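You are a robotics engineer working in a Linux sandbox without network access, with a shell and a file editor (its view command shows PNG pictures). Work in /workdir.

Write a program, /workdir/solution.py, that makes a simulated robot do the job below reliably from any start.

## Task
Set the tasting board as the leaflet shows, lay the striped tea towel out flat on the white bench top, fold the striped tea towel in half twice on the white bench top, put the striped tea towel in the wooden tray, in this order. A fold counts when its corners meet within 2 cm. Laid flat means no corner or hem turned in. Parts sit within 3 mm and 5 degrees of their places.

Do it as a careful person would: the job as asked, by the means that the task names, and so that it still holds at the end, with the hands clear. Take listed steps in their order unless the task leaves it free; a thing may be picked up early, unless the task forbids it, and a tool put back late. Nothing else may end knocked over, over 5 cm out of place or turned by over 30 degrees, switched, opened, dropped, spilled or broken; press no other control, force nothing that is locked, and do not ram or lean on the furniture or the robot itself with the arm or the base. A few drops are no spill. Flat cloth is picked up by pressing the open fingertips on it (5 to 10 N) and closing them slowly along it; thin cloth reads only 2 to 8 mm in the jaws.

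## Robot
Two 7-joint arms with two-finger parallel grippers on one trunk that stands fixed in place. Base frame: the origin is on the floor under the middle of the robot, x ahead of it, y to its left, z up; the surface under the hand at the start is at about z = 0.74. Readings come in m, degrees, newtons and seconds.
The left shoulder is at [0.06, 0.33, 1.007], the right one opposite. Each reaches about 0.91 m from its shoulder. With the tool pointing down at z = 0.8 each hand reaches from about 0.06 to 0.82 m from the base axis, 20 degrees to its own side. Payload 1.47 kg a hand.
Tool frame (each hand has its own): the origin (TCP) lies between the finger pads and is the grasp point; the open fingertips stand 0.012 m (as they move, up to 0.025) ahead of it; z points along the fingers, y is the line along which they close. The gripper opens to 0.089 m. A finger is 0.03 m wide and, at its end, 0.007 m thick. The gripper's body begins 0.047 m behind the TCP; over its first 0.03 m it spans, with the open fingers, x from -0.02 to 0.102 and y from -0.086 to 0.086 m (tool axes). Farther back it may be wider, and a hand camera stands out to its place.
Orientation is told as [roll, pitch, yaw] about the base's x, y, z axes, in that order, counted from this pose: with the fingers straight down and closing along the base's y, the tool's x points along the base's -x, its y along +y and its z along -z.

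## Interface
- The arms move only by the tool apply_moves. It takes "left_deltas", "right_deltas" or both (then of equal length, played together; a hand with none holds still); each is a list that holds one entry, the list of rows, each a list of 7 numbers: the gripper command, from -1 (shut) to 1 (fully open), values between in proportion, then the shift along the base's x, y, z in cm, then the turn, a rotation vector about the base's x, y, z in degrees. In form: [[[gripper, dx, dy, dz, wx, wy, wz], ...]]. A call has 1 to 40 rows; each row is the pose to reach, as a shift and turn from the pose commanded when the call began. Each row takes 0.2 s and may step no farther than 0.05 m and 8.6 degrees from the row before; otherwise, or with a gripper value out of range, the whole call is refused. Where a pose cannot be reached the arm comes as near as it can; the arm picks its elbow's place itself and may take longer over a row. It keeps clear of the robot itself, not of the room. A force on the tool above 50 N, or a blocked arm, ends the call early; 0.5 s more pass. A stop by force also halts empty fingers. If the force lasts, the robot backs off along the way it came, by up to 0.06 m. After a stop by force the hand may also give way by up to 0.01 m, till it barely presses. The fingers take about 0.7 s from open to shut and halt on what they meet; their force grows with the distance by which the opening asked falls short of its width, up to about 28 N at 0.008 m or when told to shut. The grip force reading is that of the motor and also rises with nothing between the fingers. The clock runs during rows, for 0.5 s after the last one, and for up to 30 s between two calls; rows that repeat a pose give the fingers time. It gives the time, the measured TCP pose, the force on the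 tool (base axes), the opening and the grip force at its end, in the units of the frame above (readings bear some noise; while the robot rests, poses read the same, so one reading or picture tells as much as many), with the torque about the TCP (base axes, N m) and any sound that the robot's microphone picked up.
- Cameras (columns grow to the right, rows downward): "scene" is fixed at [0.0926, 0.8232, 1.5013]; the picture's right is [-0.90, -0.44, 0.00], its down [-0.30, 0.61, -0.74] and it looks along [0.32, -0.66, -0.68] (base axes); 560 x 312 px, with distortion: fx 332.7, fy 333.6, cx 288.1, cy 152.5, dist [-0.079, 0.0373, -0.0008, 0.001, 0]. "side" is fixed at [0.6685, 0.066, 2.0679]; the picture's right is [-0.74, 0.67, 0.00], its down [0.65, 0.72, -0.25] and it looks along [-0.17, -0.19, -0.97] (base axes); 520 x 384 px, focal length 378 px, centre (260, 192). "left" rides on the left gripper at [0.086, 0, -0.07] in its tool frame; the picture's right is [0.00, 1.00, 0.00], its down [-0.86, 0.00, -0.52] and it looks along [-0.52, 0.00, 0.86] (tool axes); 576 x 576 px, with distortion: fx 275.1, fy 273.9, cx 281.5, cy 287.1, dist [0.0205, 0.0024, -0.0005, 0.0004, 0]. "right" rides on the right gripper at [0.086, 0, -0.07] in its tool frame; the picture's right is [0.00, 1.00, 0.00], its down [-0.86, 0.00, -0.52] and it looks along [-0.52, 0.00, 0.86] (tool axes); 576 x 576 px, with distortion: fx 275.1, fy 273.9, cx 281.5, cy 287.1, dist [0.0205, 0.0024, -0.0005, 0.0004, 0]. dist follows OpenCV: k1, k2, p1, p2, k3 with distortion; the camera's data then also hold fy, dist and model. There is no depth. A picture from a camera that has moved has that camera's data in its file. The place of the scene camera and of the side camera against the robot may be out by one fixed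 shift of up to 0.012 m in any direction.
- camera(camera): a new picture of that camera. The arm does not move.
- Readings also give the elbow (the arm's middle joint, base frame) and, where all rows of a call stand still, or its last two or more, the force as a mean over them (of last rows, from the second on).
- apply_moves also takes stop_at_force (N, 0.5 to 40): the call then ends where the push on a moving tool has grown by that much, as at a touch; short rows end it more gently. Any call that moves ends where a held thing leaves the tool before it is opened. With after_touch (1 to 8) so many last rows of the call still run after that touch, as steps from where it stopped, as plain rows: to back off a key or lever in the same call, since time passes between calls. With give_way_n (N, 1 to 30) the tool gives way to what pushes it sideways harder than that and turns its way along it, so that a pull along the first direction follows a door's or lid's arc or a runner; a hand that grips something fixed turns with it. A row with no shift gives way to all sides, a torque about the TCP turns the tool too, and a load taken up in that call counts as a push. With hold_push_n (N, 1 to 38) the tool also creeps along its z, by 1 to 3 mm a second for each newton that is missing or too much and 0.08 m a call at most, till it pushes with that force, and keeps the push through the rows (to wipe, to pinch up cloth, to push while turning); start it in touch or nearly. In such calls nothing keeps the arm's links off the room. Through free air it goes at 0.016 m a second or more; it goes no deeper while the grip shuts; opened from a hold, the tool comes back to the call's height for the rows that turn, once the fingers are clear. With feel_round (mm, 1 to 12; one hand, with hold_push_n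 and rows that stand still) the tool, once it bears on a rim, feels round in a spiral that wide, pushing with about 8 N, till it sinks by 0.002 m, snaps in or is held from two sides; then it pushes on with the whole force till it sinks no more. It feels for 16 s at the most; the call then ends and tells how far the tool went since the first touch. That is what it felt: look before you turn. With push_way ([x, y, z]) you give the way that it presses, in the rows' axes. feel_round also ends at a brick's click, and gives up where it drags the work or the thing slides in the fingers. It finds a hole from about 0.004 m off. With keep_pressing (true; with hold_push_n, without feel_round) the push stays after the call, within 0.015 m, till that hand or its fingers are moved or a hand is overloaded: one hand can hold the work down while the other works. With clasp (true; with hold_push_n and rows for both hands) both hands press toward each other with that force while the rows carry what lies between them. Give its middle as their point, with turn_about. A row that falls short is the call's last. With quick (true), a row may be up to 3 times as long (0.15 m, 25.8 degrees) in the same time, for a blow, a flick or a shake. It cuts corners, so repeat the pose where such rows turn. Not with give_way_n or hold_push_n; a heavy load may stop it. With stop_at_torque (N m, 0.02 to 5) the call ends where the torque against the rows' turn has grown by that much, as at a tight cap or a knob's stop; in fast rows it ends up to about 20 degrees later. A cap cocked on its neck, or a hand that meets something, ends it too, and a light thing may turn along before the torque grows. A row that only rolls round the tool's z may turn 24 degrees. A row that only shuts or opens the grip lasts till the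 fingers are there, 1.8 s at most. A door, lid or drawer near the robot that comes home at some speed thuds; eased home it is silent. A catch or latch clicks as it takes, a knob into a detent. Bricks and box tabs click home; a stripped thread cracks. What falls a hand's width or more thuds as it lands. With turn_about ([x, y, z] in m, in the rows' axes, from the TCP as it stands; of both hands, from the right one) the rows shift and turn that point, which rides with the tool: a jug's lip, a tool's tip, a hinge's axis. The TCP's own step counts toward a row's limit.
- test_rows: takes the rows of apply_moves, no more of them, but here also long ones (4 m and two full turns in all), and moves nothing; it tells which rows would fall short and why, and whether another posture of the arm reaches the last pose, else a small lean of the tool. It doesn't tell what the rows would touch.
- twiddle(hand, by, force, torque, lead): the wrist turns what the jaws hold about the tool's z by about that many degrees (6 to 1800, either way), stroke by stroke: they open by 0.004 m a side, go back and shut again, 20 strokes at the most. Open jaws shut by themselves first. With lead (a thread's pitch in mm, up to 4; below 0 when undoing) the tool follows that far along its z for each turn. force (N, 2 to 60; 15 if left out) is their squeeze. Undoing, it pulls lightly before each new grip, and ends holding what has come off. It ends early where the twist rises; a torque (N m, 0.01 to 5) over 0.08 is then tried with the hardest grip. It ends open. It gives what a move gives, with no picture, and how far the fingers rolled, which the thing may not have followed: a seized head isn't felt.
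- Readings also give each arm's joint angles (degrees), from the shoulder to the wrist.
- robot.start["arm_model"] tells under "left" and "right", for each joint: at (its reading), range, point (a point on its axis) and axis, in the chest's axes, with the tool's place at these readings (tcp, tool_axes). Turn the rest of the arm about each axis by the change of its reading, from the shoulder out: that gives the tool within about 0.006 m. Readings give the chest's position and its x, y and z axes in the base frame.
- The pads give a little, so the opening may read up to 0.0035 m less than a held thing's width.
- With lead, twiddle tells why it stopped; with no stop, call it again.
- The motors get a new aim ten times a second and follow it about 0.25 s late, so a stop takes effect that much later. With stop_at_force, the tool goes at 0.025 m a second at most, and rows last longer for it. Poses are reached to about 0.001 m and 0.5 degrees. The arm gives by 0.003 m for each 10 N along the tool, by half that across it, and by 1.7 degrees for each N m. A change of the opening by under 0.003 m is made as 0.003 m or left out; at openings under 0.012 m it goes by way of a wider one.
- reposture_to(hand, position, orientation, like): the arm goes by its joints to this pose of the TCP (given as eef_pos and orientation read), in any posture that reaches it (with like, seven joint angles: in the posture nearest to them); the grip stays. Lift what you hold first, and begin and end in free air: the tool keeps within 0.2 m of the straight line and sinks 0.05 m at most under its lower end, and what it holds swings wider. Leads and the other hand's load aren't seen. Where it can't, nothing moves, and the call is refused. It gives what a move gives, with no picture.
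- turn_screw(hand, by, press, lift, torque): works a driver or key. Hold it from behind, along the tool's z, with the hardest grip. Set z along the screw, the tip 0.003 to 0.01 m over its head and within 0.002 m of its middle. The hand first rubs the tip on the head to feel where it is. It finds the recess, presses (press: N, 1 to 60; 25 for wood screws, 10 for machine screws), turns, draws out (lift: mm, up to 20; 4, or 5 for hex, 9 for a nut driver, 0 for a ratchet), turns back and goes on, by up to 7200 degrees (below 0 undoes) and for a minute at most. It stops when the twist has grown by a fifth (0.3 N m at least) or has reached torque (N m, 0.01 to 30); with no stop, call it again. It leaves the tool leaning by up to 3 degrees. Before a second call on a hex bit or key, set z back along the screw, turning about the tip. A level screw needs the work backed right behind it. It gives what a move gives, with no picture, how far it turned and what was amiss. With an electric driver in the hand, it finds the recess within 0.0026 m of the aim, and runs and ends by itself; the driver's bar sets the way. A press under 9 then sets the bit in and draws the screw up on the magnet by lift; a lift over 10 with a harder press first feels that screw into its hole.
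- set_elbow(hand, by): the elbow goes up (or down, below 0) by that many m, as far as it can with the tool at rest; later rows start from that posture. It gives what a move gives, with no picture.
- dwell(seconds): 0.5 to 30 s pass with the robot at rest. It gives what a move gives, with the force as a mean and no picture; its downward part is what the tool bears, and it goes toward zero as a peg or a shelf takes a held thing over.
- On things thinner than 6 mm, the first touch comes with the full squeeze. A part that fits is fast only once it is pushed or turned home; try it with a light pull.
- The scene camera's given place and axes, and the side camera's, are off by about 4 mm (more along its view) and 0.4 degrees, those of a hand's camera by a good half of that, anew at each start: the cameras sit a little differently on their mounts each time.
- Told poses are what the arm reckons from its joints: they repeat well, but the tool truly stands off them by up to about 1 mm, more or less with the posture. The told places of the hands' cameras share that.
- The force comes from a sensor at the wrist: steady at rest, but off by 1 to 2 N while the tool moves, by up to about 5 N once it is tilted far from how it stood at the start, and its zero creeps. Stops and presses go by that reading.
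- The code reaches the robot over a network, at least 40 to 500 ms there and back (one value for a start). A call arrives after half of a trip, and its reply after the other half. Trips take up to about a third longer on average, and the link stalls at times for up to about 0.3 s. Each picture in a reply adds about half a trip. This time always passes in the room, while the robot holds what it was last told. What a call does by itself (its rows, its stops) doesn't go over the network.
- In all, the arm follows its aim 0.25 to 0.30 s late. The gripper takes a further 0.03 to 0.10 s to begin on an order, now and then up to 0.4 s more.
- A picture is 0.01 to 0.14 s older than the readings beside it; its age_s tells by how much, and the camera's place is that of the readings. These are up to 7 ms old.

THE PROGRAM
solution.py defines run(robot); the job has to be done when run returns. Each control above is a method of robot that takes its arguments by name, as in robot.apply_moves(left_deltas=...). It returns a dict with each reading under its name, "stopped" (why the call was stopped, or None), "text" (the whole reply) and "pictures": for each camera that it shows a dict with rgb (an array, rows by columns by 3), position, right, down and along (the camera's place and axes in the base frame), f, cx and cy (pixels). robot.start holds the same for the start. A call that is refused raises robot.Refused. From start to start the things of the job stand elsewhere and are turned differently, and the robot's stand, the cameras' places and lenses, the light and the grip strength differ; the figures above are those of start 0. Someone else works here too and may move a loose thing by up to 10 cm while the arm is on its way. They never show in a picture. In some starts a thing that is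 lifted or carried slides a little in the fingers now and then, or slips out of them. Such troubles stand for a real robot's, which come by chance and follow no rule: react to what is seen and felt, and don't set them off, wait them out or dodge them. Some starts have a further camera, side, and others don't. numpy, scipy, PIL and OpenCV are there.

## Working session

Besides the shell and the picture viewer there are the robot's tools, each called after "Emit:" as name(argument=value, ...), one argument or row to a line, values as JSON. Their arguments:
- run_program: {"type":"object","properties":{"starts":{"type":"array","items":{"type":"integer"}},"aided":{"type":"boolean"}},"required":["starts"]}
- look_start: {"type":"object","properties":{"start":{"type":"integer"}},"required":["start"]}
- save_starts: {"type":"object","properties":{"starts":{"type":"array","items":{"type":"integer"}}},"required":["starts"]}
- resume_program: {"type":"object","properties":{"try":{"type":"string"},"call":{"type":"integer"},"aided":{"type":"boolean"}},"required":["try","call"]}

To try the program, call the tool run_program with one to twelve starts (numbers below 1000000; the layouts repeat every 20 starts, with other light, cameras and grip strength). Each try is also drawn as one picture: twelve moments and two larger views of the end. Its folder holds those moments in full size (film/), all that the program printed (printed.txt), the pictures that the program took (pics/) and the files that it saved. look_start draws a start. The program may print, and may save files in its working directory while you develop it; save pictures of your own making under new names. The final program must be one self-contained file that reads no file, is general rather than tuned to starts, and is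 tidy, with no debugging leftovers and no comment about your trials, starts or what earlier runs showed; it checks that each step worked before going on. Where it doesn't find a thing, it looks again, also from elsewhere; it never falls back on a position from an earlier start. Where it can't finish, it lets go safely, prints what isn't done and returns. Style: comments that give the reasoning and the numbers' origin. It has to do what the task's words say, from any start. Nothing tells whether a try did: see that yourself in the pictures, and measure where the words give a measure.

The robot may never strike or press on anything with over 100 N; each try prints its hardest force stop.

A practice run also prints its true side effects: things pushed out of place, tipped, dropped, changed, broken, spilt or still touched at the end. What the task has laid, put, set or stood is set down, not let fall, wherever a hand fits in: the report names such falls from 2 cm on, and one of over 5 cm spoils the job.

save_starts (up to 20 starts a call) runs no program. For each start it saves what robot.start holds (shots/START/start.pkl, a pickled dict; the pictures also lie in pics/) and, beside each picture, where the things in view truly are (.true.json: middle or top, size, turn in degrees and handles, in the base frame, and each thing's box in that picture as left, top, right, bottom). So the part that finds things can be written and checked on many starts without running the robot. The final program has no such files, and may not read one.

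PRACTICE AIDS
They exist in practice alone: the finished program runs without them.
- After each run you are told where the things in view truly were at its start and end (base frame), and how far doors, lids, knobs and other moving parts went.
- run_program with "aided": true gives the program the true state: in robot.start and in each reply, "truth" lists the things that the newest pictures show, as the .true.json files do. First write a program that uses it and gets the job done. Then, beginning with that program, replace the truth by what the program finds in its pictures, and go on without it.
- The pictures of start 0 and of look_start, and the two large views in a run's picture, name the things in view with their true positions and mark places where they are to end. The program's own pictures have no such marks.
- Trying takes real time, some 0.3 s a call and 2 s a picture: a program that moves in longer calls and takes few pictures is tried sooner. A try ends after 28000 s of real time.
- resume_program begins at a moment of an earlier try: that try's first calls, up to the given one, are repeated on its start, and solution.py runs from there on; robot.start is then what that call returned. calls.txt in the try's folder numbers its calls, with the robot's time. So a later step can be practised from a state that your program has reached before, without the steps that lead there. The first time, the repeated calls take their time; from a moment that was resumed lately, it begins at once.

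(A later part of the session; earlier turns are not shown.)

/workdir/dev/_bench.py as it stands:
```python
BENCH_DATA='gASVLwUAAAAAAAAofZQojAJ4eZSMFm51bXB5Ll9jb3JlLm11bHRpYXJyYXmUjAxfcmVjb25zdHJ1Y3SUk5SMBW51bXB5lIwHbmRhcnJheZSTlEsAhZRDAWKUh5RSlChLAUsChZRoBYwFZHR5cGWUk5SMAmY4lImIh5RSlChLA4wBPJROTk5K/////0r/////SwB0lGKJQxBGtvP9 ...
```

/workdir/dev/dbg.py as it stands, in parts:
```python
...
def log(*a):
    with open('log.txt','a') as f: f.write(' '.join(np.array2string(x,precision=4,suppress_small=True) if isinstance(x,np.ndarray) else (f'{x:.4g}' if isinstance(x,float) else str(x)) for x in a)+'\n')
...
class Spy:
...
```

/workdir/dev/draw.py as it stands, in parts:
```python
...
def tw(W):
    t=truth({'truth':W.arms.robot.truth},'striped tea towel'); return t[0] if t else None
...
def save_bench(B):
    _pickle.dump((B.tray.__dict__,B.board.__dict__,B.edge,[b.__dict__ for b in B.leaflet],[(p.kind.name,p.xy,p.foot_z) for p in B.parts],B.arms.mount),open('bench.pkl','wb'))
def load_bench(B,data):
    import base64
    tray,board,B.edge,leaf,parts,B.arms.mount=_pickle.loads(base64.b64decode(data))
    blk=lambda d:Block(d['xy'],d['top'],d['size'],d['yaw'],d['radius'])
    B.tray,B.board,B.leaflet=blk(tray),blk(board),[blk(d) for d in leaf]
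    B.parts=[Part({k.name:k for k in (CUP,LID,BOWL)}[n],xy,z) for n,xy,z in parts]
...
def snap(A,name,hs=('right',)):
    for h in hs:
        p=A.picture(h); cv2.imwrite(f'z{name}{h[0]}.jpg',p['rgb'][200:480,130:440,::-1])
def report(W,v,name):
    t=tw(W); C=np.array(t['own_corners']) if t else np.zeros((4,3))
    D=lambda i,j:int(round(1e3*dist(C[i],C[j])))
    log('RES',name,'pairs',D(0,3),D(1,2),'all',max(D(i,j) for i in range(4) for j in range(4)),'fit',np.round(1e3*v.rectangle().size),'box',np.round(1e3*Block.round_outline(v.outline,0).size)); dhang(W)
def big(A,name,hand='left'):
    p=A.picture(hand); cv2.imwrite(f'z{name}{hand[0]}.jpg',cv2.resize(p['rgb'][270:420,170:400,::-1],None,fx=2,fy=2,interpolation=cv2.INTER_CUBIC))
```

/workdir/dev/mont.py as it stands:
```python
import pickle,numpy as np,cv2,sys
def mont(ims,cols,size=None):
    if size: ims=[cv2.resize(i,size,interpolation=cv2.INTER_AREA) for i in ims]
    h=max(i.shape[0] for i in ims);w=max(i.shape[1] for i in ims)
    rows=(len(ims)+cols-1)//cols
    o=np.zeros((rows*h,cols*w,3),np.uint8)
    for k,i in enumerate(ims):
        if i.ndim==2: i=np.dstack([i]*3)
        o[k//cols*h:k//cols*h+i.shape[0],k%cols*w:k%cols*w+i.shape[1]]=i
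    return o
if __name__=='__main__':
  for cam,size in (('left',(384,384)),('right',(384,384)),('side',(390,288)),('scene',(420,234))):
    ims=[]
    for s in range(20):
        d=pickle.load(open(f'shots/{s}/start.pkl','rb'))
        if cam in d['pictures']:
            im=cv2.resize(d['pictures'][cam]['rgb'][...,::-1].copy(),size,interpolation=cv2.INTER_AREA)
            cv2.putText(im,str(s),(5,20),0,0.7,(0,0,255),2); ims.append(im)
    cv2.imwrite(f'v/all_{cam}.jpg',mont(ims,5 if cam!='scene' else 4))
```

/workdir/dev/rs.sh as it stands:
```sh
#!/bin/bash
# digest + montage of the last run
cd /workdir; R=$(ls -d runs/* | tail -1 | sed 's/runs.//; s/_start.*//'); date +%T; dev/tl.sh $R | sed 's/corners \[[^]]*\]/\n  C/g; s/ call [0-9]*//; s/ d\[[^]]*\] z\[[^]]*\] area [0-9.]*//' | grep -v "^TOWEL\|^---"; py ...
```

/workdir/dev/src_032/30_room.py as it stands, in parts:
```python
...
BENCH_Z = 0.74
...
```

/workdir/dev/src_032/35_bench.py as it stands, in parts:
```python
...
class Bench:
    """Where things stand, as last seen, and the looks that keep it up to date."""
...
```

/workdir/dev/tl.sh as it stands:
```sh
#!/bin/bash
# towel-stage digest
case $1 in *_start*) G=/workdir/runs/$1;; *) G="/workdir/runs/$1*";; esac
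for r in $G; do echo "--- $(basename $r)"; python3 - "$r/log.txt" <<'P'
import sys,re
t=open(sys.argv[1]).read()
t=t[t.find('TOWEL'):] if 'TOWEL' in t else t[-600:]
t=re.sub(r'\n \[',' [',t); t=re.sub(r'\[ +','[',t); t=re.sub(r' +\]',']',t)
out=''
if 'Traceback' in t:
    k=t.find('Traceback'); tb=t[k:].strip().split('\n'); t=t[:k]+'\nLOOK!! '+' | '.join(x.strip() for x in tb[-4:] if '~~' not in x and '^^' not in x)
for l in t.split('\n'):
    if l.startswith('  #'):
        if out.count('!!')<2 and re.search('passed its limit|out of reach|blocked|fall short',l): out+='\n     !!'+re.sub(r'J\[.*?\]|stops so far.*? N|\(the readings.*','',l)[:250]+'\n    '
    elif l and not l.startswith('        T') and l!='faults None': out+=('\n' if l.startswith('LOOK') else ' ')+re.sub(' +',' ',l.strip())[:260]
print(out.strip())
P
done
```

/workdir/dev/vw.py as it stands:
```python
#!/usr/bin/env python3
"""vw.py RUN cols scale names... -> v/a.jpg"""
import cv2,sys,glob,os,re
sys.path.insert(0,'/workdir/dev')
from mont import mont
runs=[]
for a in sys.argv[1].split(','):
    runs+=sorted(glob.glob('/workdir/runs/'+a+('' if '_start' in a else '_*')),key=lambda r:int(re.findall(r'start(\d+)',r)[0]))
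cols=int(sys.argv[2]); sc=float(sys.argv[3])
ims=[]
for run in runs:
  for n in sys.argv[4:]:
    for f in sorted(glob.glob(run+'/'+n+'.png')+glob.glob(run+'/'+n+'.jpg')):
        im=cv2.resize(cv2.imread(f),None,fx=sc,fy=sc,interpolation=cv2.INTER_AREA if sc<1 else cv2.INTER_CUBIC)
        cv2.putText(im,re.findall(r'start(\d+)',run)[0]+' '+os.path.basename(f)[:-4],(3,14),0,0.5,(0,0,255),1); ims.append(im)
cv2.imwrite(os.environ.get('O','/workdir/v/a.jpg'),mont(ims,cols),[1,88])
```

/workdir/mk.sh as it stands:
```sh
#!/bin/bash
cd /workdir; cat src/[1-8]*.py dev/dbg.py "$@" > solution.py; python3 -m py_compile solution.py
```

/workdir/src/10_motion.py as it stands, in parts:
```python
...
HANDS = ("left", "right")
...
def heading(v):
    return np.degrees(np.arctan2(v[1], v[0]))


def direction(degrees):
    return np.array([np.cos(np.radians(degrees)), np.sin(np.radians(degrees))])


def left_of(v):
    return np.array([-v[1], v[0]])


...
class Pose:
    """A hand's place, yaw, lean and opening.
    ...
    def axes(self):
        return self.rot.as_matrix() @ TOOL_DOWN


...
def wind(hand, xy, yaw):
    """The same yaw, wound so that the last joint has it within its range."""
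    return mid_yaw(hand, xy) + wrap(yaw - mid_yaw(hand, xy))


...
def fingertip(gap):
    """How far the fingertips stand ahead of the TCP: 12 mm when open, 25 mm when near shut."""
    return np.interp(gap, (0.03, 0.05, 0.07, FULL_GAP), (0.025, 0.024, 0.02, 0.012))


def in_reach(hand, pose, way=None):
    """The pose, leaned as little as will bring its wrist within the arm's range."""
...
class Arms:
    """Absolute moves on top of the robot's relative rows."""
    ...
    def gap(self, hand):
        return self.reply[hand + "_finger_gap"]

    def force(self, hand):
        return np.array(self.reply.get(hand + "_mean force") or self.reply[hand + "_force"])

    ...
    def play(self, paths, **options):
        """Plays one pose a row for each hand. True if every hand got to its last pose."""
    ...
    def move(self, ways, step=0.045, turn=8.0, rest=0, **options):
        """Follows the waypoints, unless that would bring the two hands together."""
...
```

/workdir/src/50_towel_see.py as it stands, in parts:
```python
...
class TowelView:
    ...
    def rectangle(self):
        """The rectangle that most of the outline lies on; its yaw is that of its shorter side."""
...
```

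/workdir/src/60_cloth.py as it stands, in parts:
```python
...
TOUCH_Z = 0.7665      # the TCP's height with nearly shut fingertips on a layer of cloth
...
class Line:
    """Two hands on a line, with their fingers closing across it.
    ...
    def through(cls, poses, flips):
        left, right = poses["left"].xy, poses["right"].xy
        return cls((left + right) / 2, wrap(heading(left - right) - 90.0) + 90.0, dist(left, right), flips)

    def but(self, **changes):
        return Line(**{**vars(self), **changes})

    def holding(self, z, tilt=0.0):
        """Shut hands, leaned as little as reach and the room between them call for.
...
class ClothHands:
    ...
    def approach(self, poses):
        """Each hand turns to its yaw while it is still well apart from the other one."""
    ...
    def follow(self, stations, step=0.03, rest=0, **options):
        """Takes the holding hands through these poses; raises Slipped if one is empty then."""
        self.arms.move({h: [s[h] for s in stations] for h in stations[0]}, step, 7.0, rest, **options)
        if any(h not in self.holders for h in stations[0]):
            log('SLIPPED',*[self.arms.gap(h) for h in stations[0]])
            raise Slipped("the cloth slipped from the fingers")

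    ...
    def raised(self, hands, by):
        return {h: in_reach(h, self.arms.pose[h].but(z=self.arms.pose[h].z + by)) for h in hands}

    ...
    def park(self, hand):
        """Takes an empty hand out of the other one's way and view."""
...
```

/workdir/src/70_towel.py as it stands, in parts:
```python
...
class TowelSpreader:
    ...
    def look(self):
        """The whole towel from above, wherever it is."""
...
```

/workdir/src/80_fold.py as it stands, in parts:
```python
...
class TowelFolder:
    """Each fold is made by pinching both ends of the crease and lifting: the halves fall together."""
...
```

```bash
cd /workdir && cat dev/_p.py && cat > dev/rs.py <<'E'
def scoop_pose(pin,inward,yaw,gap,thick,z0):
    """pin: where the inner fingertip's edge bears; z0: the level of the outer fingertip"""
    roll=np.arcsin(thick/(max(gap,0.008)+0.007)); ft=fingertip(gap)
    return Pose(pin-(ft*np.sin(roll)+gap/2*np.cos(roll))*inward,z0+thick+ft*np.cos(roll)-gap/2*np.sin(roll),yaw,np.degrees(roll)*inward,gap)
def scoop(F,spots,strip,thick,push,clear=0.008,extra=0.0008,near=False):
    """spots: hand -> (edge point, inward, yaw)"""
    A,H=F.arms,F.hands; gap=strip+clear; Z=BENCH_Z-0.001
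    first={h:scoop_pose(e+strip*w,w,y,gap,thick,Z) for h,(e,w,y) in spots.items()}
    if near: A.move({h:[p.but(z=p.z+0.025),p.but(z=p.z+0.006)] for h,p in first.items()},step=0.02,rest=1)
    else: H.approach({h:p.but(z=p.z-0.006) for h,p in first.items()})
    A.play({h:[A.pose[h]]*8 for h in spots},hold_push_n=push)
    log('down',*[x for h in spots for x in (round(1e3*(A.pose[h].z-first[h].z),1),A.force(h)[2],np.round(A.reply[h+'_ft_torque'][:2]@left_of(spots[h][1]),3))])
    n=int(np.ceil((gap-0.008)/0.0045)); gaps=list(np.linspace(gap,0.008,n+1))
    rows={}
    for h,(e,w,y) in spots.items():
        P=[scoop_pose(e+strip*w,w,y,g,thick+extra*min(1,2*k/n),Z) for k,g in enumerate(gaps)]; P+=[P[-1].but(xy=P[-1].xy+0.002*w)]*3
        G=[gap,gap]+gaps[1:]+[0,0]
        a=A.pose[h]; rows[h]=[p.but(xy=p.xy-first[h].xy+a.xy,z=p.z-first[h].z+a.z,lean=p.lean-first[h].lean+a.lean,gap=g) for p,g in zip(P,G+[0])]
    A.play(rows,hold_push_n=push)
    log('scooped',*[A.gap(h) for h in spots])
def tc(W):
    return np.array(tw(W)['own_corners'])
E
cat > dev/r12.py <<'E'
def run(robot):
    S=Spy(robot); A=Arms(S); B=Bench(A); load_bench(B,BENCH_DATA); save_bench(B); A.mount['right']=np.array([-0.001,0.0004,-0.0002,-0.0018,-0.0004,0.0004])
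    try:
        W=TowelSpreader(B); W0.append(W); log('TOWEL call',S.n,'origin',W.origin,'mid',W.middle)
        F=TowelFolder(W); H=W.hands
        v=W.look(); report(W,v,'f1'); shape=v.rectangle(); H.park('right')
        out=shape.axes[0]*np.sign(shape.axes[0,0]); inward=left_of(out)
        for k,(strip,thick,push) in enumerate(((0.030,0.0035,8),(0.024,0.0035,12),(0.036,0.0035,8),(0.030,0.004,14),(0.045,0.0035,8),(0.018,0.0035,14))):
            C=tc(W); i=np.argsort(C[:,:2]@inward)[:2]; c=C[i,:2]
            edge=(c@inward).min()*inward+((c@out).min()-0.017)*out-0.001*inward
            R=np.array([[*inward,0],[*out,0],[0,0,1]]).T; o=np.append(edge,0.74)
            i=i[np.argsort(C[i,2])]
            rel=lambda name:log(name,*[str(tuple(int(round(x)) for x in 1e3*(q-o)@R)).replace(' ','') for q in tc(W)[i]])
            log('LOOK try',strip,thick,push); rel('before')
            scoop(F,{'left':(edge,inward,wind('left',edge,heading(out)+180))},strip,thick,push,near=k>0); rel('shut'); big(A,f'{k}a')
            p=A.pose['left']; A.move({'left':p.but(z=p.z+0.04,lean=(0,0),xy=p.xy+0.005*inward)},step=0.015,rest=1); rel('up'); log(A.gap('left')); big(A,f'{k}b')
            A.move({'left':p.but(z=TOUCH_Z+0.006,lean=(0,0),xy=edge+(strip-0.01)*inward)},step=0.015,rest=1)
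            p=A.pose['left']; A.play({'left':[p.but(gap=g,xy=p.xy-g/2*inward) for g in (0.015,0.03,0.045,0.045)]}); rel('open')
            A.move({'left':A.pose['left'].but(z=0.80)},step=0.015,rest=1); rel('off'); big(A,f'{k}c')
    except Exception as e:
        import traceback; log(traceback.format_exc())
E
./mk.sh dev/draw.py dev/_bench.py dev/_p.py dev/rc.py dev/rs.py dev/r12.py
```

```text
EXP=dict(hs=(0.0042,0.0034,0.0027),push=0.015,ov=0.009,lays=[
 ('shallow',[(0.02,0.135,0,0),(0.17,0.10,0,0),(0.26,0.03,0,0),(0.285,0.006,0,0),(0.295,0.006,0,0)]),
 ('tilt',[(0.06,0.155,0,12),(0.16,0.105,0,12),(0.21,0.07,0,6),(0.26,0.03,0,0),(0.285,0.006,0,0),(0.295,0.006,0,0)]),
 ('roll',[(0.02,0.14,30,0),(0.1,0.095,30,0),(0.17,0.03,30,0),(0.195,0.006,30,0),(0.205,0.006,30,0)]),
 ('edge',[(-0.055,0.15,0,0),(-0.055,0.085,0,0),(0.06,0.085,0,0),(0.13,0.03,0,0),(0.155,0.006,0,0),(0.18,0.006,0,0)]),
])
```

Emit:
resume_program(
  try="032_start8",
  call=189,
  aided=true,
)

```text
start 8: the program ran to its end; ended at 499 s after 0 calls; force stops 0; side effects: none; picture: runs/050_start8/film.png
truly, at the start (base frame, m): tasting board middle [0.524, 0.118, 0.749], turned 106.0 degrees; brewing cup middle [0.497, 0.322, 0.768], turned -82.0 degrees; china lid middle [0.433, 0.419, 0.754], turned 178.0 degrees; tasting bowl middle [0.361, 0.05, 0.759], turned -70.0 degrees; tasting bowl middle [0.383, 0.283, 0.759], turned 55.0 degrees; tasting bowl middle [0.608, 0.324, 0.759], turned -44.0 degrees; striped tea towel middle [0.513, -0.127, 0.759], its own corners [[0.415, -0.148, 0.741], [0.499, -0.173, 0.741], [0.575, -0.02, 0.742], [0.468, -0.05, 0.741]], 21% lying open; white bench top top [0.646, -0.11, 0.74], turned -90.0 degrees; towel tray top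 [0.486, -0.47, 0.745], turned -90.0 degrees; leaflet middle [0.84, 0.258, 0.873], turned -93.0 degrees
truly, at the end (base frame, m): tasting board middle [0.523, 0.118, 0.749], turned 106.0 degrees; brewing cup middle [0.499, 0.073, 0.779], turned -79.0 degrees; china lid middle [0.499, 0.073, 0.814], turned -180.0 degrees; tasting bowl middle [0.546, 0.162, 0.771], turned -46.0 degrees; tasting bowl middle [0.567, 0.093, 0.771], turned -178.0 degrees; tasting bowl middle [0.479, 0.142, 0.771], turned 45.0 degrees; striped tea towel middle [0.497, -0.146, 0.742], its own corners [[0.416, 0.012, 0.747], [0.671, -0.135, 0.75], [0.669, -0.141, 0.745], [0.414, 0.008, 0.743]], 51% lying open; white bench top top [0.646, -0.11, 0.74], turned -90.0 degrees; towel tray top [0.486, -0.47, 0.745], turned -90.0 degrees
```

```bash
cd /workdir && dev/rs.sh 3 0.7 'z?al' 'z?bl' 'z?cl'; python3 dev/vw.py 050 3 0.7 z0?l z1?l z2?l z3?l z4?l z5?l
```

```text
14:52:42Traceback (most recent call last):
  File "/workdir/dev/vw.py", line 16, in <module>
    cv2.imwrite(os.environ.get('O','/workdir/v/a.jpg'),mont(ims,cols),[1,88])
                                                       ~~~~^^^^^^^^^^
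  File "/workdir/dev/mont.py", line 4, in mont
    h=max(i.shape[0] for i in ims);w=max(i.shape[1] for i in ims)
ValueError: max() iterable argument is empty
```

```bash
cd /workdir && ls runs/050_start8; cat runs/050_start8/log.txt | tail; cat runs/050_start8/printed.txt | tail
```

```text
bench.pkl
calls.txt
film
film.png
log.txt
pics
printed.txt
solution.py
Traceback (most recent call last):
  File "solution.py", line 1936, in run
    W=TowelSpreader(B); W0.append(W); log('TOWEL call',S.n,'origin',W.origin,'mid',W.middle)
                        ^^
NameError: name 'W0' is not defined. Did you mean: 'W'?
```

```bash
cd /workdir && echo "W0=[]" >> dev/rs.py && ./mk.sh dev/draw.py dev/_bench.py dev/_p.py dev/rc.py dev/rs.py dev/r12.py; python3 -m pyflakes solution.py 2>/dev/null | head
```

```text
(no output)
```

Emit:
resume_program(
  try="032_start8",
  call=189,
  aided=true,
)

```text
start 8: the program ran to its end; ended at 513 s after 6 calls; force stops 0; side effects: none; picture: runs/051_start8/film.png
truly, at the start (base frame, m): tasting board middle [0.524, 0.118, 0.749], turned 106.0 degrees; brewing cup middle [0.497, 0.322, 0.768], turned -82.0 degrees; china lid middle [0.433, 0.419, 0.754], turned 178.0 degrees; tasting bowl middle [0.361, 0.05, 0.759], turned -70.0 degrees; tasting bowl middle [0.383, 0.283, 0.759], turned 55.0 degrees; tasting bowl middle [0.608, 0.324, 0.759], turned -44.0 degrees; striped tea towel middle [0.513, -0.127, 0.759], its own corners [[0.415, -0.148, 0.741], [0.499, -0.173, 0.741], [0.575, -0.02, 0.742], [0.468, -0.05, 0.741]], 21% lying open; white bench top top [0.646, -0.11, 0.74], turned -90.0 degrees; towel tray top [0.486, -0.47, 0.745], turned -90.0 degrees; leaflet middle [0.84, 0.258, 0.873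], turned -93.0 degrees
truly, at the end (base frame, m): tasting board middle [0.523, 0.118, 0.749], turned 106.0 degrees; brewing cup middle [0.499, 0.073, 0.779], turned -79.0 degrees; china lid middle [0.499, 0.073, 0.814], turned -180.0 degrees; tasting bowl middle [0.546, 0.162, 0.771], turned -46.0 degrees; tasting bowl middle [0.567, 0.093, 0.771], turned -178.0 degrees; tasting bowl middle [0.479, 0.142, 0.771], turned 45.0 degrees; striped tea towel middle [0.497, -0.146, 0.742], its own corners [[0.416, 0.012, 0.747], [0.671, -0.135, 0.75], [0.669, -0.141, 0.745], [0.414, 0.008, 0.743]], 51% lying open; white bench top top [0.646, -0.11, 0.74], turned -90.0 degrees; towel tray top [0.486, -0.47, 0.745], turned -90.0 degrees; wooden tray middle [0.486, -0.47, 0.752], turned -90.0 degrees; leaflet middle [0.84, 0.258, 0.873], turned -93.0 degrees
```

```bash
cd /workdir && dev/rs.sh 3 0.7 'z0?l' 'z1?l' 'z2?l' 'z3?l' 'z4?l' 'z5?l'
```

```text
14:53:59
LOOK 1 open 0.51 top 0.755 RES f1 pairs 6 8 all 296 fit [196. 292.] box [200. 296.] 
  C (-126,76,1) (129,-71,4) (127,-77,-1) (-128,72,-3)
LOOK try 0.03 0.0035 8 before (1,17,5) (2,23,10)
     !!  #6 512.4s/17 apply  l n9 [0.6731, -0.1197, 0.8812] [10.5, -1.2, -119.6] F[-0.9, 0.7, -1.2] g0.038/0.0  left hand out of reach, approached as far as the arm can: row 2 (row 2: the arm is stretched; short by 0.004 m and 1.0 degrees) 
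    
LOOK!! File "solution.py", line 1271, in approach | raise Failed("a hand did not get to the cloth") | <run_path>.Failed: a hand did not get to the cloth
```

View /workdir/v/a.jpg

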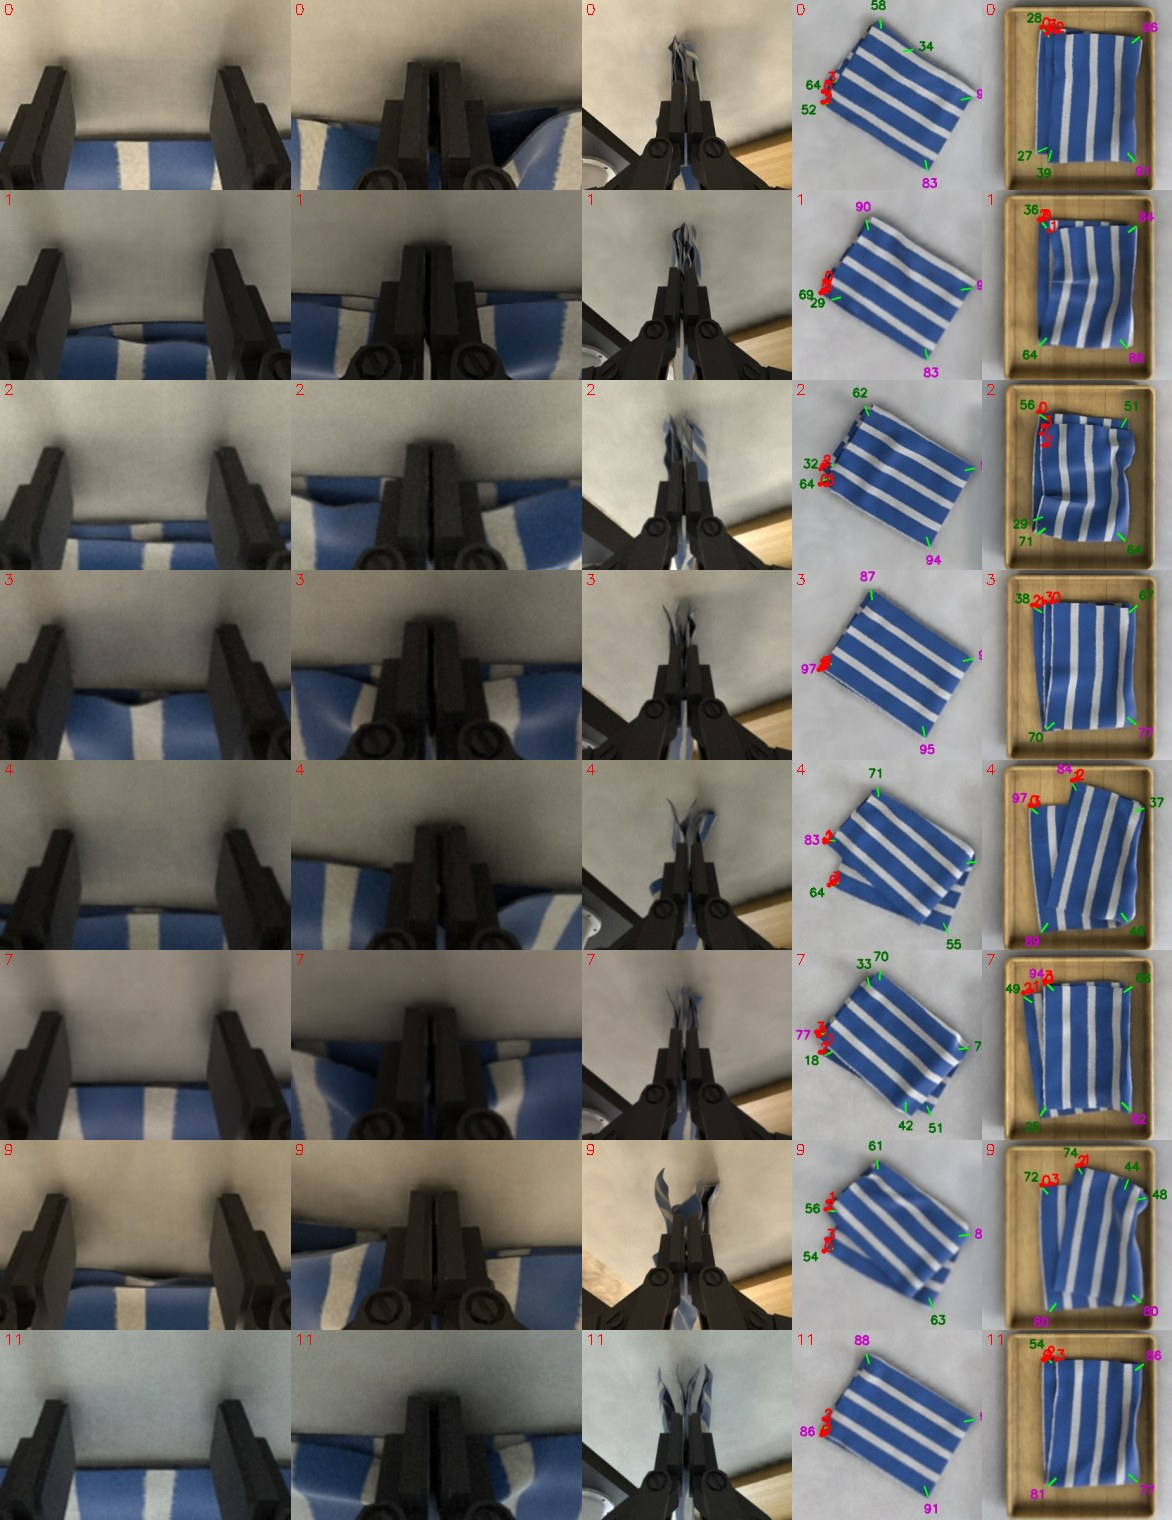

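```bash
cd /workdir && sed -i 's/inward=left_of(out)$/inward=-left_of(out)/' dev/r12.py && ./mk.sh dev/draw.py dev/_bench.py dev/_p.py dev/rc.py dev/rs.py dev/r12.py; rm v/a.jpg
```

```text
(no output)
```

Emit:
resume_program(
  try="032_start8",
  call=189,
  aided=true,
)

```text
start 8: the program ran to its end; ended at 628 s after 65 calls; force stops 0; side effects: none; picture: runs/052_start8/film.png
truly, at the start (base frame, m): tasting board middle [0.524, 0.118, 0.749], turned 106.0 degrees; brewing cup middle [0.497, 0.322, 0.768], turned -82.0 degrees; china lid middle [0.433, 0.419, 0.754], turned 178.0 degrees; tasting bowl middle [0.361, 0.05, 0.759], turned -70.0 degrees; tasting bowl middle [0.383, 0.283, 0.759], turned 55.0 degrees; tasting bowl middle [0.608, 0.324, 0.759], turned -44.0 degrees; striped tea towel middle [0.513, -0.127, 0.759], its own corners [[0.415, -0.148, 0.741], [0.499, -0.173, 0.741], [0.575, -0.02, 0.742], [0.468, -0.05, 0.741]], 21% lying open; white bench top top [0.646, -0.11, 0.74], turned -90.0 degrees; towel tray top [0.486, -0.47, 0.745], turned -90.0 degrees; leaflet middle [0.84, 0.258, 0.873], turned -93.0 degrees
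truly, at the end (base frame, m): tasting board middle [0.523, 0.118, 0.749], turned 106.0 degrees; brewing cup middle [0.499, 0.073, 0.779], turned -79.0 degrees; china lid middle [0.499, 0.073, 0.814], turned -180.0 degrees; tasting bowl middle [0.546, 0.162, 0.771], turned -46.0 degrees; tasting bowl middle [0.567, 0.093, 0.771], turned -178.0 degrees; tasting bowl middle [0.479, 0.142, 0.771], turned 45.0 degrees; striped tea towel middle [0.484, -0.115, 0.743], its own corners [[0.397, 0.033, 0.741], [0.65, -0.092, 0.747], [0.66, -0.126, 0.746], [0.417, 0.035, 0.741]], 52% lying open; white bench top top [0.646, -0.11, 0.74], turned -90.0 degrees; towel tray top [0.486, -0.47, 0.745], turned -90.0 degrees; wooden tray middle [0.486, -0.47, 0.752], turned -90.0 degrees
```

```bash
cd /workdir && dev/rs.sh 6 0.5 'z0?l' 'z1?l' 'z2?l' 'z3?l' 'z4?l' 'z5?l'
```

```text
14:59:50
LOOK 1 open 0.51 top 0.755 RES f1 pairs 6 8 all 296 fit [196. 292.] box [200. 296.] 
  C (-126,76,1) (129,-71,4) (127,-77,-1) (-128,72,-3)
LOOK try 0.03 0.0035 8 before (1,17,3) (1,21,7) down 0.1 5.85 0.099 scooped 0.0084 shut (23,17,6) (19,19,10) up (10,21,4) (21,20,47) 0.0081 open (5,19,4) (-1,20,10) off (5,19,4) (1,19,10)
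LOOK try 0.024 0.0035 12 before (5,17,4) (1,17,10) down 0.1 10.79 0.211 scooped 0.0029 shut (23,17,7) (22,18,8) up (21,18,41) (20,20,42) 0.0029 open (3,23,8) (-8,20,1) off (3,23,8) (-8,20,1)
LOOK try 0.036 0.0035 8 before (1,17,1) (12,20,8) down -0.5 6.28 0.155 scooped 0.0081 shut (30,16,1) (28,20,11) up (31,17,40) (32,21,46) 0.0035 open (4,21,1) (13,27,7) off (4,21,1) (13,27,7)
LOOK try 0.03 0.004 14 before (1,17,1) (9,23,7) down -0.1 12.28 0.326 scooped 0.0084 shut (24,17,2) (24,22,14) up (25,18,37) (27,24,48) 0.0041 open (-6,22,1) (3,27,11) off (-6,22,1) (3,27,11)
LOOK try 0.045 0.0035 8 before (1,17,1) (11,22,11) down -0.9 5.92 0.05 scooped 0.0067 shut (40,15,1) (37,21,12) up (40,15,39) (40,21,51) 0.0035 open (-3,17,1) (5,24,1) off (-3,17,1) (5,24,1)
LOOK try 0.018 0.0035 14 before (1,17,1) (9,24,1) down 0.6 12.4 0.185 scooped 0.0067 shut (14,16,0) (15,24,1) up (14,16,31) (9,26,1) 0.002 open (-10,15,1) (7,27,1) off (-10,15,1) (7,27,1)
```

View /workdir/v/a.jpg

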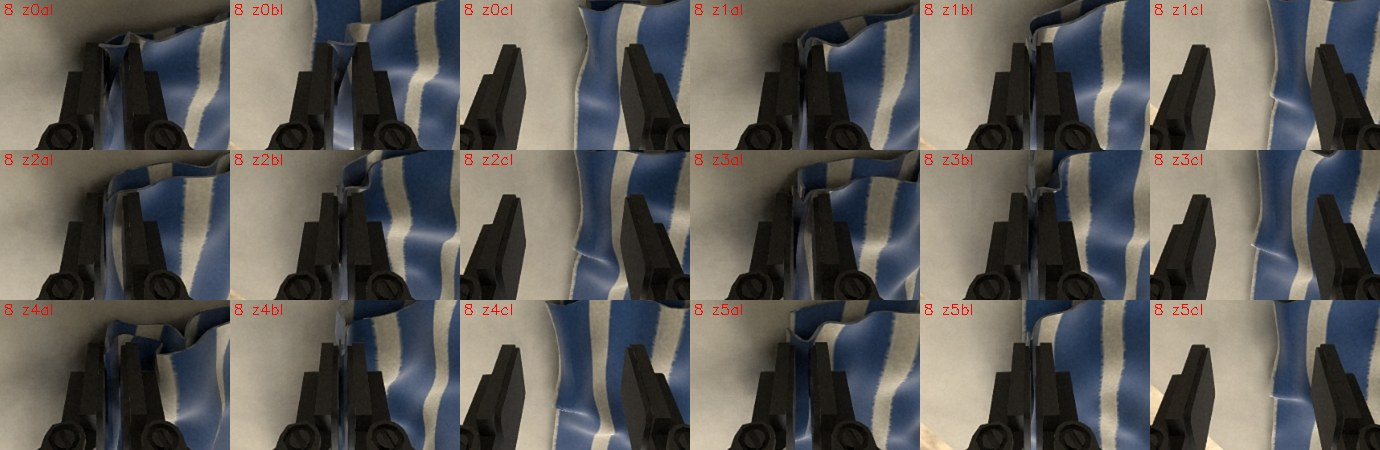

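```bash
cd /workdir && cat >> dev/rs.py <<'E'
def fold_over(F,shape,strip=0.028,push=12,thick=0.0035,inset=0.017,over=-0.022,h=0.8,inward=None):
    A,H,W=F.arms,F.hands,F.spreader
    out=shape.axes[0]*np.sign(shape.axes[0,0]); inward=-left_of(out) if inward is None else inward
    near=shape.xy-shape.size[1]/2*inward; half=shape.size[0]/2-inset
    spots={'left':(near+half*out,inward,wind('left',near,heading(out)+180)),'right':(near-(half-0.004)*out,inward,wind('right',near,heading(out)))}
    C=tc(W); R=np.array([[*inward,0],[*out,0],[0,0,1]]).T; o=np.append(shape.xy+shape.size[1]/2*inward+shape.size[0]/2*out,0.74)
    far=(C[:,:2]-shape.xy)@inward>0; i=sorted(range(4),key=lambda k:(not far[k],C[k,2]*(1 if far[k] else -1)))
    rel=lambda name:log('LOOK',name,*[str(tuple(int(round(x)) for x in 1e3*(q-o)@R)).replace(' ','') for q in tc(W)[i]])
    rel('before'); scoop(F,spots,strip,thick,push); rel('shut'); big(A,'1'); big(A,'1','right')
    line=Line.through(A.pose,{'left':180.,'right':0.}); start=line.middle; D=shape.size[1]-strip+over+0.002
    at=lambda a,dz=0:line.but(middle=start+D/2*(1-np.cos(np.radians(a)))*inward).holding(TOUCH_Z+0.004+dz+h*D/2*np.sin(np.radians(a)))
    H.follow([at(a) for a in (20,45,70,90)],step=0.02,rest=1); rel('top'); log(A.gap('left'),A.gap('right')); snap(A,'2',HANDS)
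    H.follow([at(a,0.008) for a in (110,135,160,180)],step=0.015,rest=1); rel('end'); big(A,'3'); big(A,'3','right')
    A.play({h:[in_reach(h,A.pose[h].but(gap=g,xy=A.pose[h].xy+g/2*inward)) for g in (0.015,0.03,0.045,0.045)] for h in HANDS}); rel('open'); big(A,'4'); big(A,'4','right')
    A.move(H.raised(HANDS,0.04),step=0.02,rest=1); rel('off'); big(A,'5'); big(A,'5','right')
    return -inward
E
cat > dev/r13.py <<'E'
def run(robot):
    S=Spy(robot); A=Arms(S); B=Bench(A); load_bench(B,BENCH_DATA); save_bench(B); A.mount['right']=np.array([-0.001,0.0004,-0.0002,-0.0018,-0.0004,0.0004])
    try:
        W=TowelSpreader(B); W0.append(W); log('TOWEL call',S.n,'origin',W.origin,'mid',W.middle)
        F=TowelFolder(W); H=W.hands
        v=W.look(); report(W,v,'f1')
        fold_over(F,v.rectangle())
        v=W.look(); report(W,v,'f2')
    except Exception as e:
        import traceback; log(traceback.format_exc())
E
./mk.sh dev/draw.py dev/_bench.py dev/_p.py dev/rc.py dev/rs.py dev/r13.py; rm v/a.jpg
```

```text
(no output)
```

Emit:
resume_program(
  try="032_start8",
  call=189,
  aided=true,
)

```text
start 8: the program ran to its end; ended at 548 s after 26 calls; force stops 0; side effects: none; picture: runs/053_start8/film.png
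truly, at the start (base frame, m): tasting board middle [0.524, 0.118, 0.749], turned 106.0 degrees; brewing cup middle [0.497, 0.322, 0.768], turned -82.0 degrees; china lid middle [0.433, 0.419, 0.754], turned 178.0 degrees; tasting bowl middle [0.361, 0.05, 0.759], turned -70.0 degrees; tasting bowl middle [0.383, 0.283, 0.759], turned 55.0 degrees; tasting bowl middle [0.608, 0.324, 0.759], turned -44.0 degrees; striped tea towel middle [0.513, -0.127, 0.759], its own corners [[0.415, -0.148, 0.741], [0.499, -0.173, 0.741], [0.575, -0.02, 0.742], [0.468, -0.05, 0.741]], 21% lying open; white bench top top [0.646, -0.11, 0.74], turned -90.0 degrees; towel tray top [0.486, -0.47, 0.745], turned -90.0 degrees; leaflet middle [0.84, 0.258, 0.873], turned -93.0 degrees
truly, at the end (base frame, m): tasting board middle [0.523, 0.118, 0.749], turned 106.0 degrees; brewing cup middle [0.499, 0.073, 0.779], turned -79.0 degrees; china lid middle [0.499, 0.073, 0.814], turned -180.0 degrees; tasting bowl middle [0.546, 0.162, 0.771], turned -46.0 degrees; tasting bowl middle [0.567, 0.093, 0.771], turned -178.0 degrees; tasting bowl middle [0.479, 0.142, 0.771], turned 45.0 degrees; striped tea towel middle [0.555, -0.186, 0.746], its own corners [[0.672, -0.139, 0.76], [0.668, -0.131, 0.747], [0.668, -0.139, 0.744], [0.455, -0.144, 0.741]], 28% lying open; white bench top top [0.646, -0.11, 0.74], turned -90.0 degrees; towel tray top [0.486, -0.47, 0.745], turned -90.0 degrees
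```

```bash
cd /workdir && dev/rs.sh 6 0.5 'z?l' 'o02' 'z?r'
```

```text
15:03:35
LOOK 1 open 0.51 top 0.755 RES f1 pairs 6 8 all 296 fit [196. 292.] box [200. 296.] 
  C (-126,76,1) (129,-71,4) (127,-77,-1) (-128,72,-3)
LOOK before (0,-6,5) (-1,0,10) (-295,1,7) (-295,-4,3) down -0.2 9.81 0.203 0.3 11.03 0.288
     !!  #7 517.8s/40 apply {'hold_push_n': 12} l n11 [0.4221, -0.0128, 0.7669] [8.6, -0.1, -119.8] F[-7.6, 4.7, 12.4] g0.022/3.2  r n11 [0.3435, -0.1472, 0.7671] [-7.7, 0.0, 60.4] F[-6.9, 1.1, 11.1] g0.0223/2.0  right hand out of reach, approached as far a
     scooped 0.022 0.0223
LOOK shut (0,-6,5) (-1,0,10) (-286,-1,8) (-284,-6,5)
LOOK top (-2,-7,5) (-6,2,10) (-155,0,101) (-261,-89,2) 0.0032 0.0029
LOOK end (-2,-7,5) (-6,2,9) (-30,-2,16) (-185,-112,1)
LOOK open (-2,-5,4) (-6,2,7) (2,-3,20) (-183,-115,1)
LOOK off (-2,-5,4) (-6,2,7) (2,-3,20) (-184,-115,1)
LOOK 2 open 0.28 top 0.771 RES f2 pairs 218 9 all 218 fit [161. 196.] box [184. 202.] 
  C (56,-1,12) (52,7,-1) (52,-1,-4) (-161,-6,-7)
```

```bash
cd /workdir && grep "#7 " runs/053_start8/log.txt | cut -c150-700
```

```text
, 119] r n11 [0.3435, -0.1472, 0.7671] [-7.7, 0.0, 60.4] F[-6.9, 1.1, 11.1] g0.0223/2.0 J[2, 0, 30, 158, -21, 19, 172] right hand out of reach, approached as far as the arm can: row 5 (row 5: joint 7 at its end (1 is at the shoulder); short by 0.001 m and 1.0 degrees) 
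```

View /workdir/v/a.jpg

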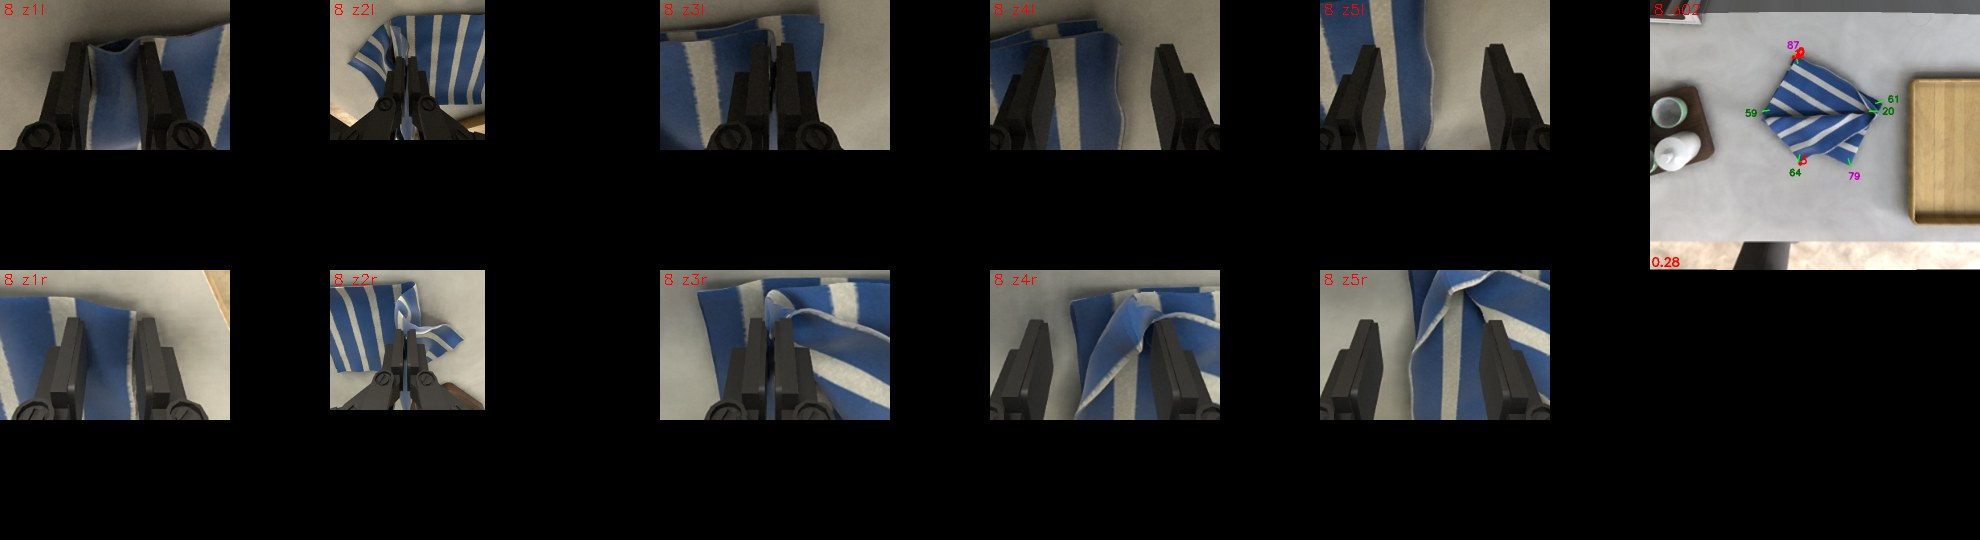

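```bash
cd /workdir && python3 - <<'E'
s=open('dev/rs.py').read()
s=s.replace("""'right':(near-(half-0.004)*out,inward,wind('right',near,heading(out)))}""","""'right':(near-(half+0.002)*out-0.002*inward,direction(heading(inward)+turn),wind('right',near,heading(out)+turn))}""").replace("h=0.8,inward=None)","h=0.8,inward=None,turn=18)")
s=s.replace("""at=lambda a,dz=0:line.but(middle""","""at=lambda a,dz=0:line.but(flips={'left':180.,'right':turn*np.cos(np.radians(a))},middle""")
open('dev/rs.py','w').write(s)
E
./mk.sh dev/draw.py dev/_bench.py dev/_p.py dev/rc.py dev/rs.py dev/r13.py; rm v/a.jpg
```

```text
(no output)
```

Emit:
resume_program(
  try="032_start8",
  call=189,
  aided=true,
)

```text
start 8: the program ran to its end; ended at 547 s after 26 calls; force stops 0; side effects: none; picture: runs/054_start8/film.png
truly, at the start (base frame, m): tasting board middle [0.524, 0.118, 0.749], turned 106.0 degrees; brewing cup middle [0.497, 0.322, 0.768], turned -82.0 degrees; china lid middle [0.433, 0.419, 0.754], turned 178.0 degrees; tasting bowl middle [0.361, 0.05, 0.759], turned -70.0 degrees; tasting bowl middle [0.383, 0.283, 0.759], turned 55.0 degrees; tasting bowl middle [0.608, 0.324, 0.759], turned -44.0 degrees; striped tea towel middle [0.513, -0.127, 0.759], its own corners [[0.415, -0.148, 0.741], [0.499, -0.173, 0.741], [0.575, -0.02, 0.742], [0.468, -0.05, 0.741]], 21% lying open; white bench top top [0.646, -0.11, 0.74], turned -90.0 degrees; towel tray top [0.486, -0.47, 0.745], turned -90.0 degrees; leaflet middle [0.84, 0.258, 0.873], turned -93.0 degrees
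truly, at the end (base frame, m): tasting board middle [0.523, 0.118, 0.749], turned 106.0 degrees; brewing cup middle [0.499, 0.073, 0.779], turned -79.0 degrees; china lid middle [0.499, 0.073, 0.814], turned -180.0 degrees; tasting bowl middle [0.546, 0.162, 0.771], turned -46.0 degrees; tasting bowl middle [0.567, 0.093, 0.771], turned -178.0 degrees; tasting bowl middle [0.479, 0.142, 0.771], turned 45.0 degrees; striped tea towel middle [0.551, -0.183, 0.745], its own corners [[0.67, -0.141, 0.76], [0.668, -0.127, 0.747], [0.668, -0.138, 0.743], [0.446, -0.142, 0.743]], 29% lying open; white bench top top [0.646, -0.11, 0.74], turned -90.0 degrees; towel tray top [0.486, -0.47, 0.745], turned -90.0 degrees
```

```bash
cd /workdir && cat > dev/mont.py <<'E'
import numpy as np,cv2
def mont(ims,cols):
    """rows of equal height, packed tightly"""
    h=int(np.median([i.shape[0] for i in ims])); ims=[i if i.shape[0]==h else cv2.resize(i,(int(i.shape[1]*h/i.shape[0]),h),interpolation=cv2.INTER_AREA) for i in ims]
    rows=[np.hstack(ims[k:k+cols]) for k in range(0,len(ims),cols)]; w=max(r.shape[1] for r in rows)
    return np.vstack([np.pad(r,((0,0),(0,w-r.shape[1]),(0,0))) for r in rows])
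E
dev/rs.sh 6 0.5 'z?l' 'o02' 'z?r'
```

```text
15:07:26
LOOK 1 open 0.51 top 0.755 RES f1 pairs 6 8 all 296 fit [196. 292.] box [200. 296.] 
  C (-126,76,1) (129,-71,4) (127,-77,-1) (-128,72,-3)
LOOK before (0,-6,5) (-1,0,10) (-295,1,7) (-295,-4,3) down -0.1 9.86 0.244 -0.2 11.19 0.33 scooped 0.02 0.02
LOOK shut (0,-6,5) (-1,0,10) (-285,-2,9) (-284,-6,5)
LOOK top (-2,-5,5) (-7,4,10) (-157,-1,102) (-263,-89,3) 0.0029 0.0023
LOOK end (-2,-4,4) (-9,5,8) (-30,-3,14) (-191,-119,3)
LOOK open (-2,-4,3) (-8,5,7) (1,-6,20) (-193,-118,3)
LOOK off (-2,-4,3) (-8,5,7) (1,-6,20) (-193,-118,3)
LOOK 2 open 0.29 top 0.768 RES f2 pairs 225 12 all 225 fit [159. 197.] box [190. 203.] 
  C (57,-4,12) (55,10,-1) (55,-1,-5) (-167,-5,-5)
```

```bash
cd /workdir && grep "#[67] " runs/054_start8/log.txt | cut -c1-700; grep -h "hold_push" runs/052_start8/log.txt | sed -n '2p;4p;6p' | cut -c1-300; tail -3 runs/054_start8/calls.txt | cut -c1-200
```

```text
  #6 515.5s/31 apply {'hold_push_n': 12} l n8 [0.4198, -0.0093, 0.7656] [4.3, 0.2, -120.1] F[-3.28, 4.65, 9.86] g0.0377/3.3 J[24, 23, 18, 126, -17, 28, 116] r n8 [0.3359, -0.1475, 0.7655] [-4.2, 0.1, 78.7] F[-3.83, -3.25, 11.19] g0.0371/3.8 J[5, 0, 28, 159, -8, 18, 143] 
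  #7 517.6s/42 apply {'hold_push_n': 12} l n11 [0.4215, -0.0127, 0.7668] [8.3, -0.2, -119.7] F[-0.8, 0.9, -0.3] g0.02/0.1 J[26, 22, 16, 129, -19, 22, 119] r n11 [0.3409, -0.1481, 0.7673] [-8.0, 0.0, 77.9] F[-1.1, -1.2, 1.5] g0.02/0.1 J[4, -1, 28, 160, -19, 15, 153] stopped in row 6 (right hand): the held thing left the tool; the commanded pose is now the measured one 
  #8 523.4s/38 apply {'hold_push_n': 8} l n11 [0.4231, -0.0161, 0.7664] [16.8, 0.0, -120.0] F[-3.68, 3.02, 6.63] g0.0084/5.6 J[31, 20, 9, 134, -34, 10, 133] 
  #18 540.0s/74 apply {'hold_push_n': 12} l n10 [0.421, -0.0148, 0.7663] [17.0, 0.3, -119.5] F[-2.39, 1.56, 7.26] g0.0029/21.0 J[34, 20, 6, 134, -34, 10, 133] 
  #28 561.0s/118 apply {'hold_push_n': 8} l n12 [0.4225, -0.0107, 0.7664] [16.3, 0.0, -119.9] F[-3.85, 2.73, 6.45] g0.0081/2.0 J[33, 20, 7, 134, -31, 10, 129] 
213 541.5 s apply_moves
214 546.6 s apply_moves
215 547.0 s camera
```

```bash
cd /workdir && python3 - <<'E'
s=open('dev/rs.py').read()
a=s.index("    A.play(rows,hold_push_n=push)\n    log('scooped'")
s=s[:a]+"""    for _ in range(4):
        if A.play(rows,hold_push_n=push): break
        k=min(sum(p.gap>A.gap(h)+0.001 for p in rows[h]) for h in spots)
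        log('stop',*[A.gap(h) for h in spots])
        rows={h:[A.pose[h].but(gap=A.gap(h)-0.0005,z=r[k].z-0.001)]*3+r[k:] for h,r in rows.items()}
"""+s[a:].split('\n',1)[1]
open('dev/rs.py','w').write(s)
E
./mk.sh dev/draw.py dev/_bench.py dev/_p.py dev/rc.py dev/rs.py dev/r13.py; rm v/a.jpg
```

```text
(no output)
```

Emit:
resume_program(
  try="032_start8",
  call=189,
  aided=true,
)

```text
start 8: the program ran to its end; ended at 550 s after 27 calls; force stops 0; side effects: none; picture: runs/055_start8/film.png
truly, at the start (base frame, m): tasting board middle [0.524, 0.118, 0.749], turned 106.0 degrees; brewing cup middle [0.497, 0.322, 0.768], turned -82.0 degrees; china lid middle [0.433, 0.419, 0.754], turned 178.0 degrees; tasting bowl middle [0.361, 0.05, 0.759], turned -70.0 degrees; tasting bowl middle [0.383, 0.283, 0.759], turned 55.0 degrees; tasting bowl middle [0.608, 0.324, 0.759], turned -44.0 degrees; striped tea towel middle [0.513, -0.127, 0.759], its own corners [[0.415, -0.148, 0.741], [0.499, -0.173, 0.741], [0.575, -0.02, 0.742], [0.468, -0.05, 0.741]], 21% lying open; white bench top top [0.646, -0.11, 0.74], turned -90.0 degrees; towel tray top [0.486, -0.47, 0.745], turned -90.0 degrees; leaflet middle [0.84, 0.258, 0.873], turned -93.0 degrees
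truly, at the end (base frame, m): tasting board middle [0.523, 0.118, 0.749], turned 106.0 degrees; brewing cup middle [0.499, 0.073, 0.779], turned -79.0 degrees; china lid middle [0.499, 0.073, 0.814], turned -180.0 degrees; tasting bowl middle [0.546, 0.162, 0.771], turned -46.0 degrees; tasting bowl middle [0.567, 0.093, 0.771], turned -178.0 degrees; tasting bowl middle [0.479, 0.142, 0.771], turned 45.0 degrees; striped tea towel middle [0.566, -0.185, 0.745], its own corners [[0.682, -0.146, 0.757], [0.673, -0.135, 0.746], [0.67, -0.141, 0.743], [0.662, -0.141, 0.749]], 27% lying open; white bench top top [0.646, -0.11, 0.74], turned -90.0 degrees; towel tray top [0.486, -0.47, 0.745], turned -90.0 degrees
```

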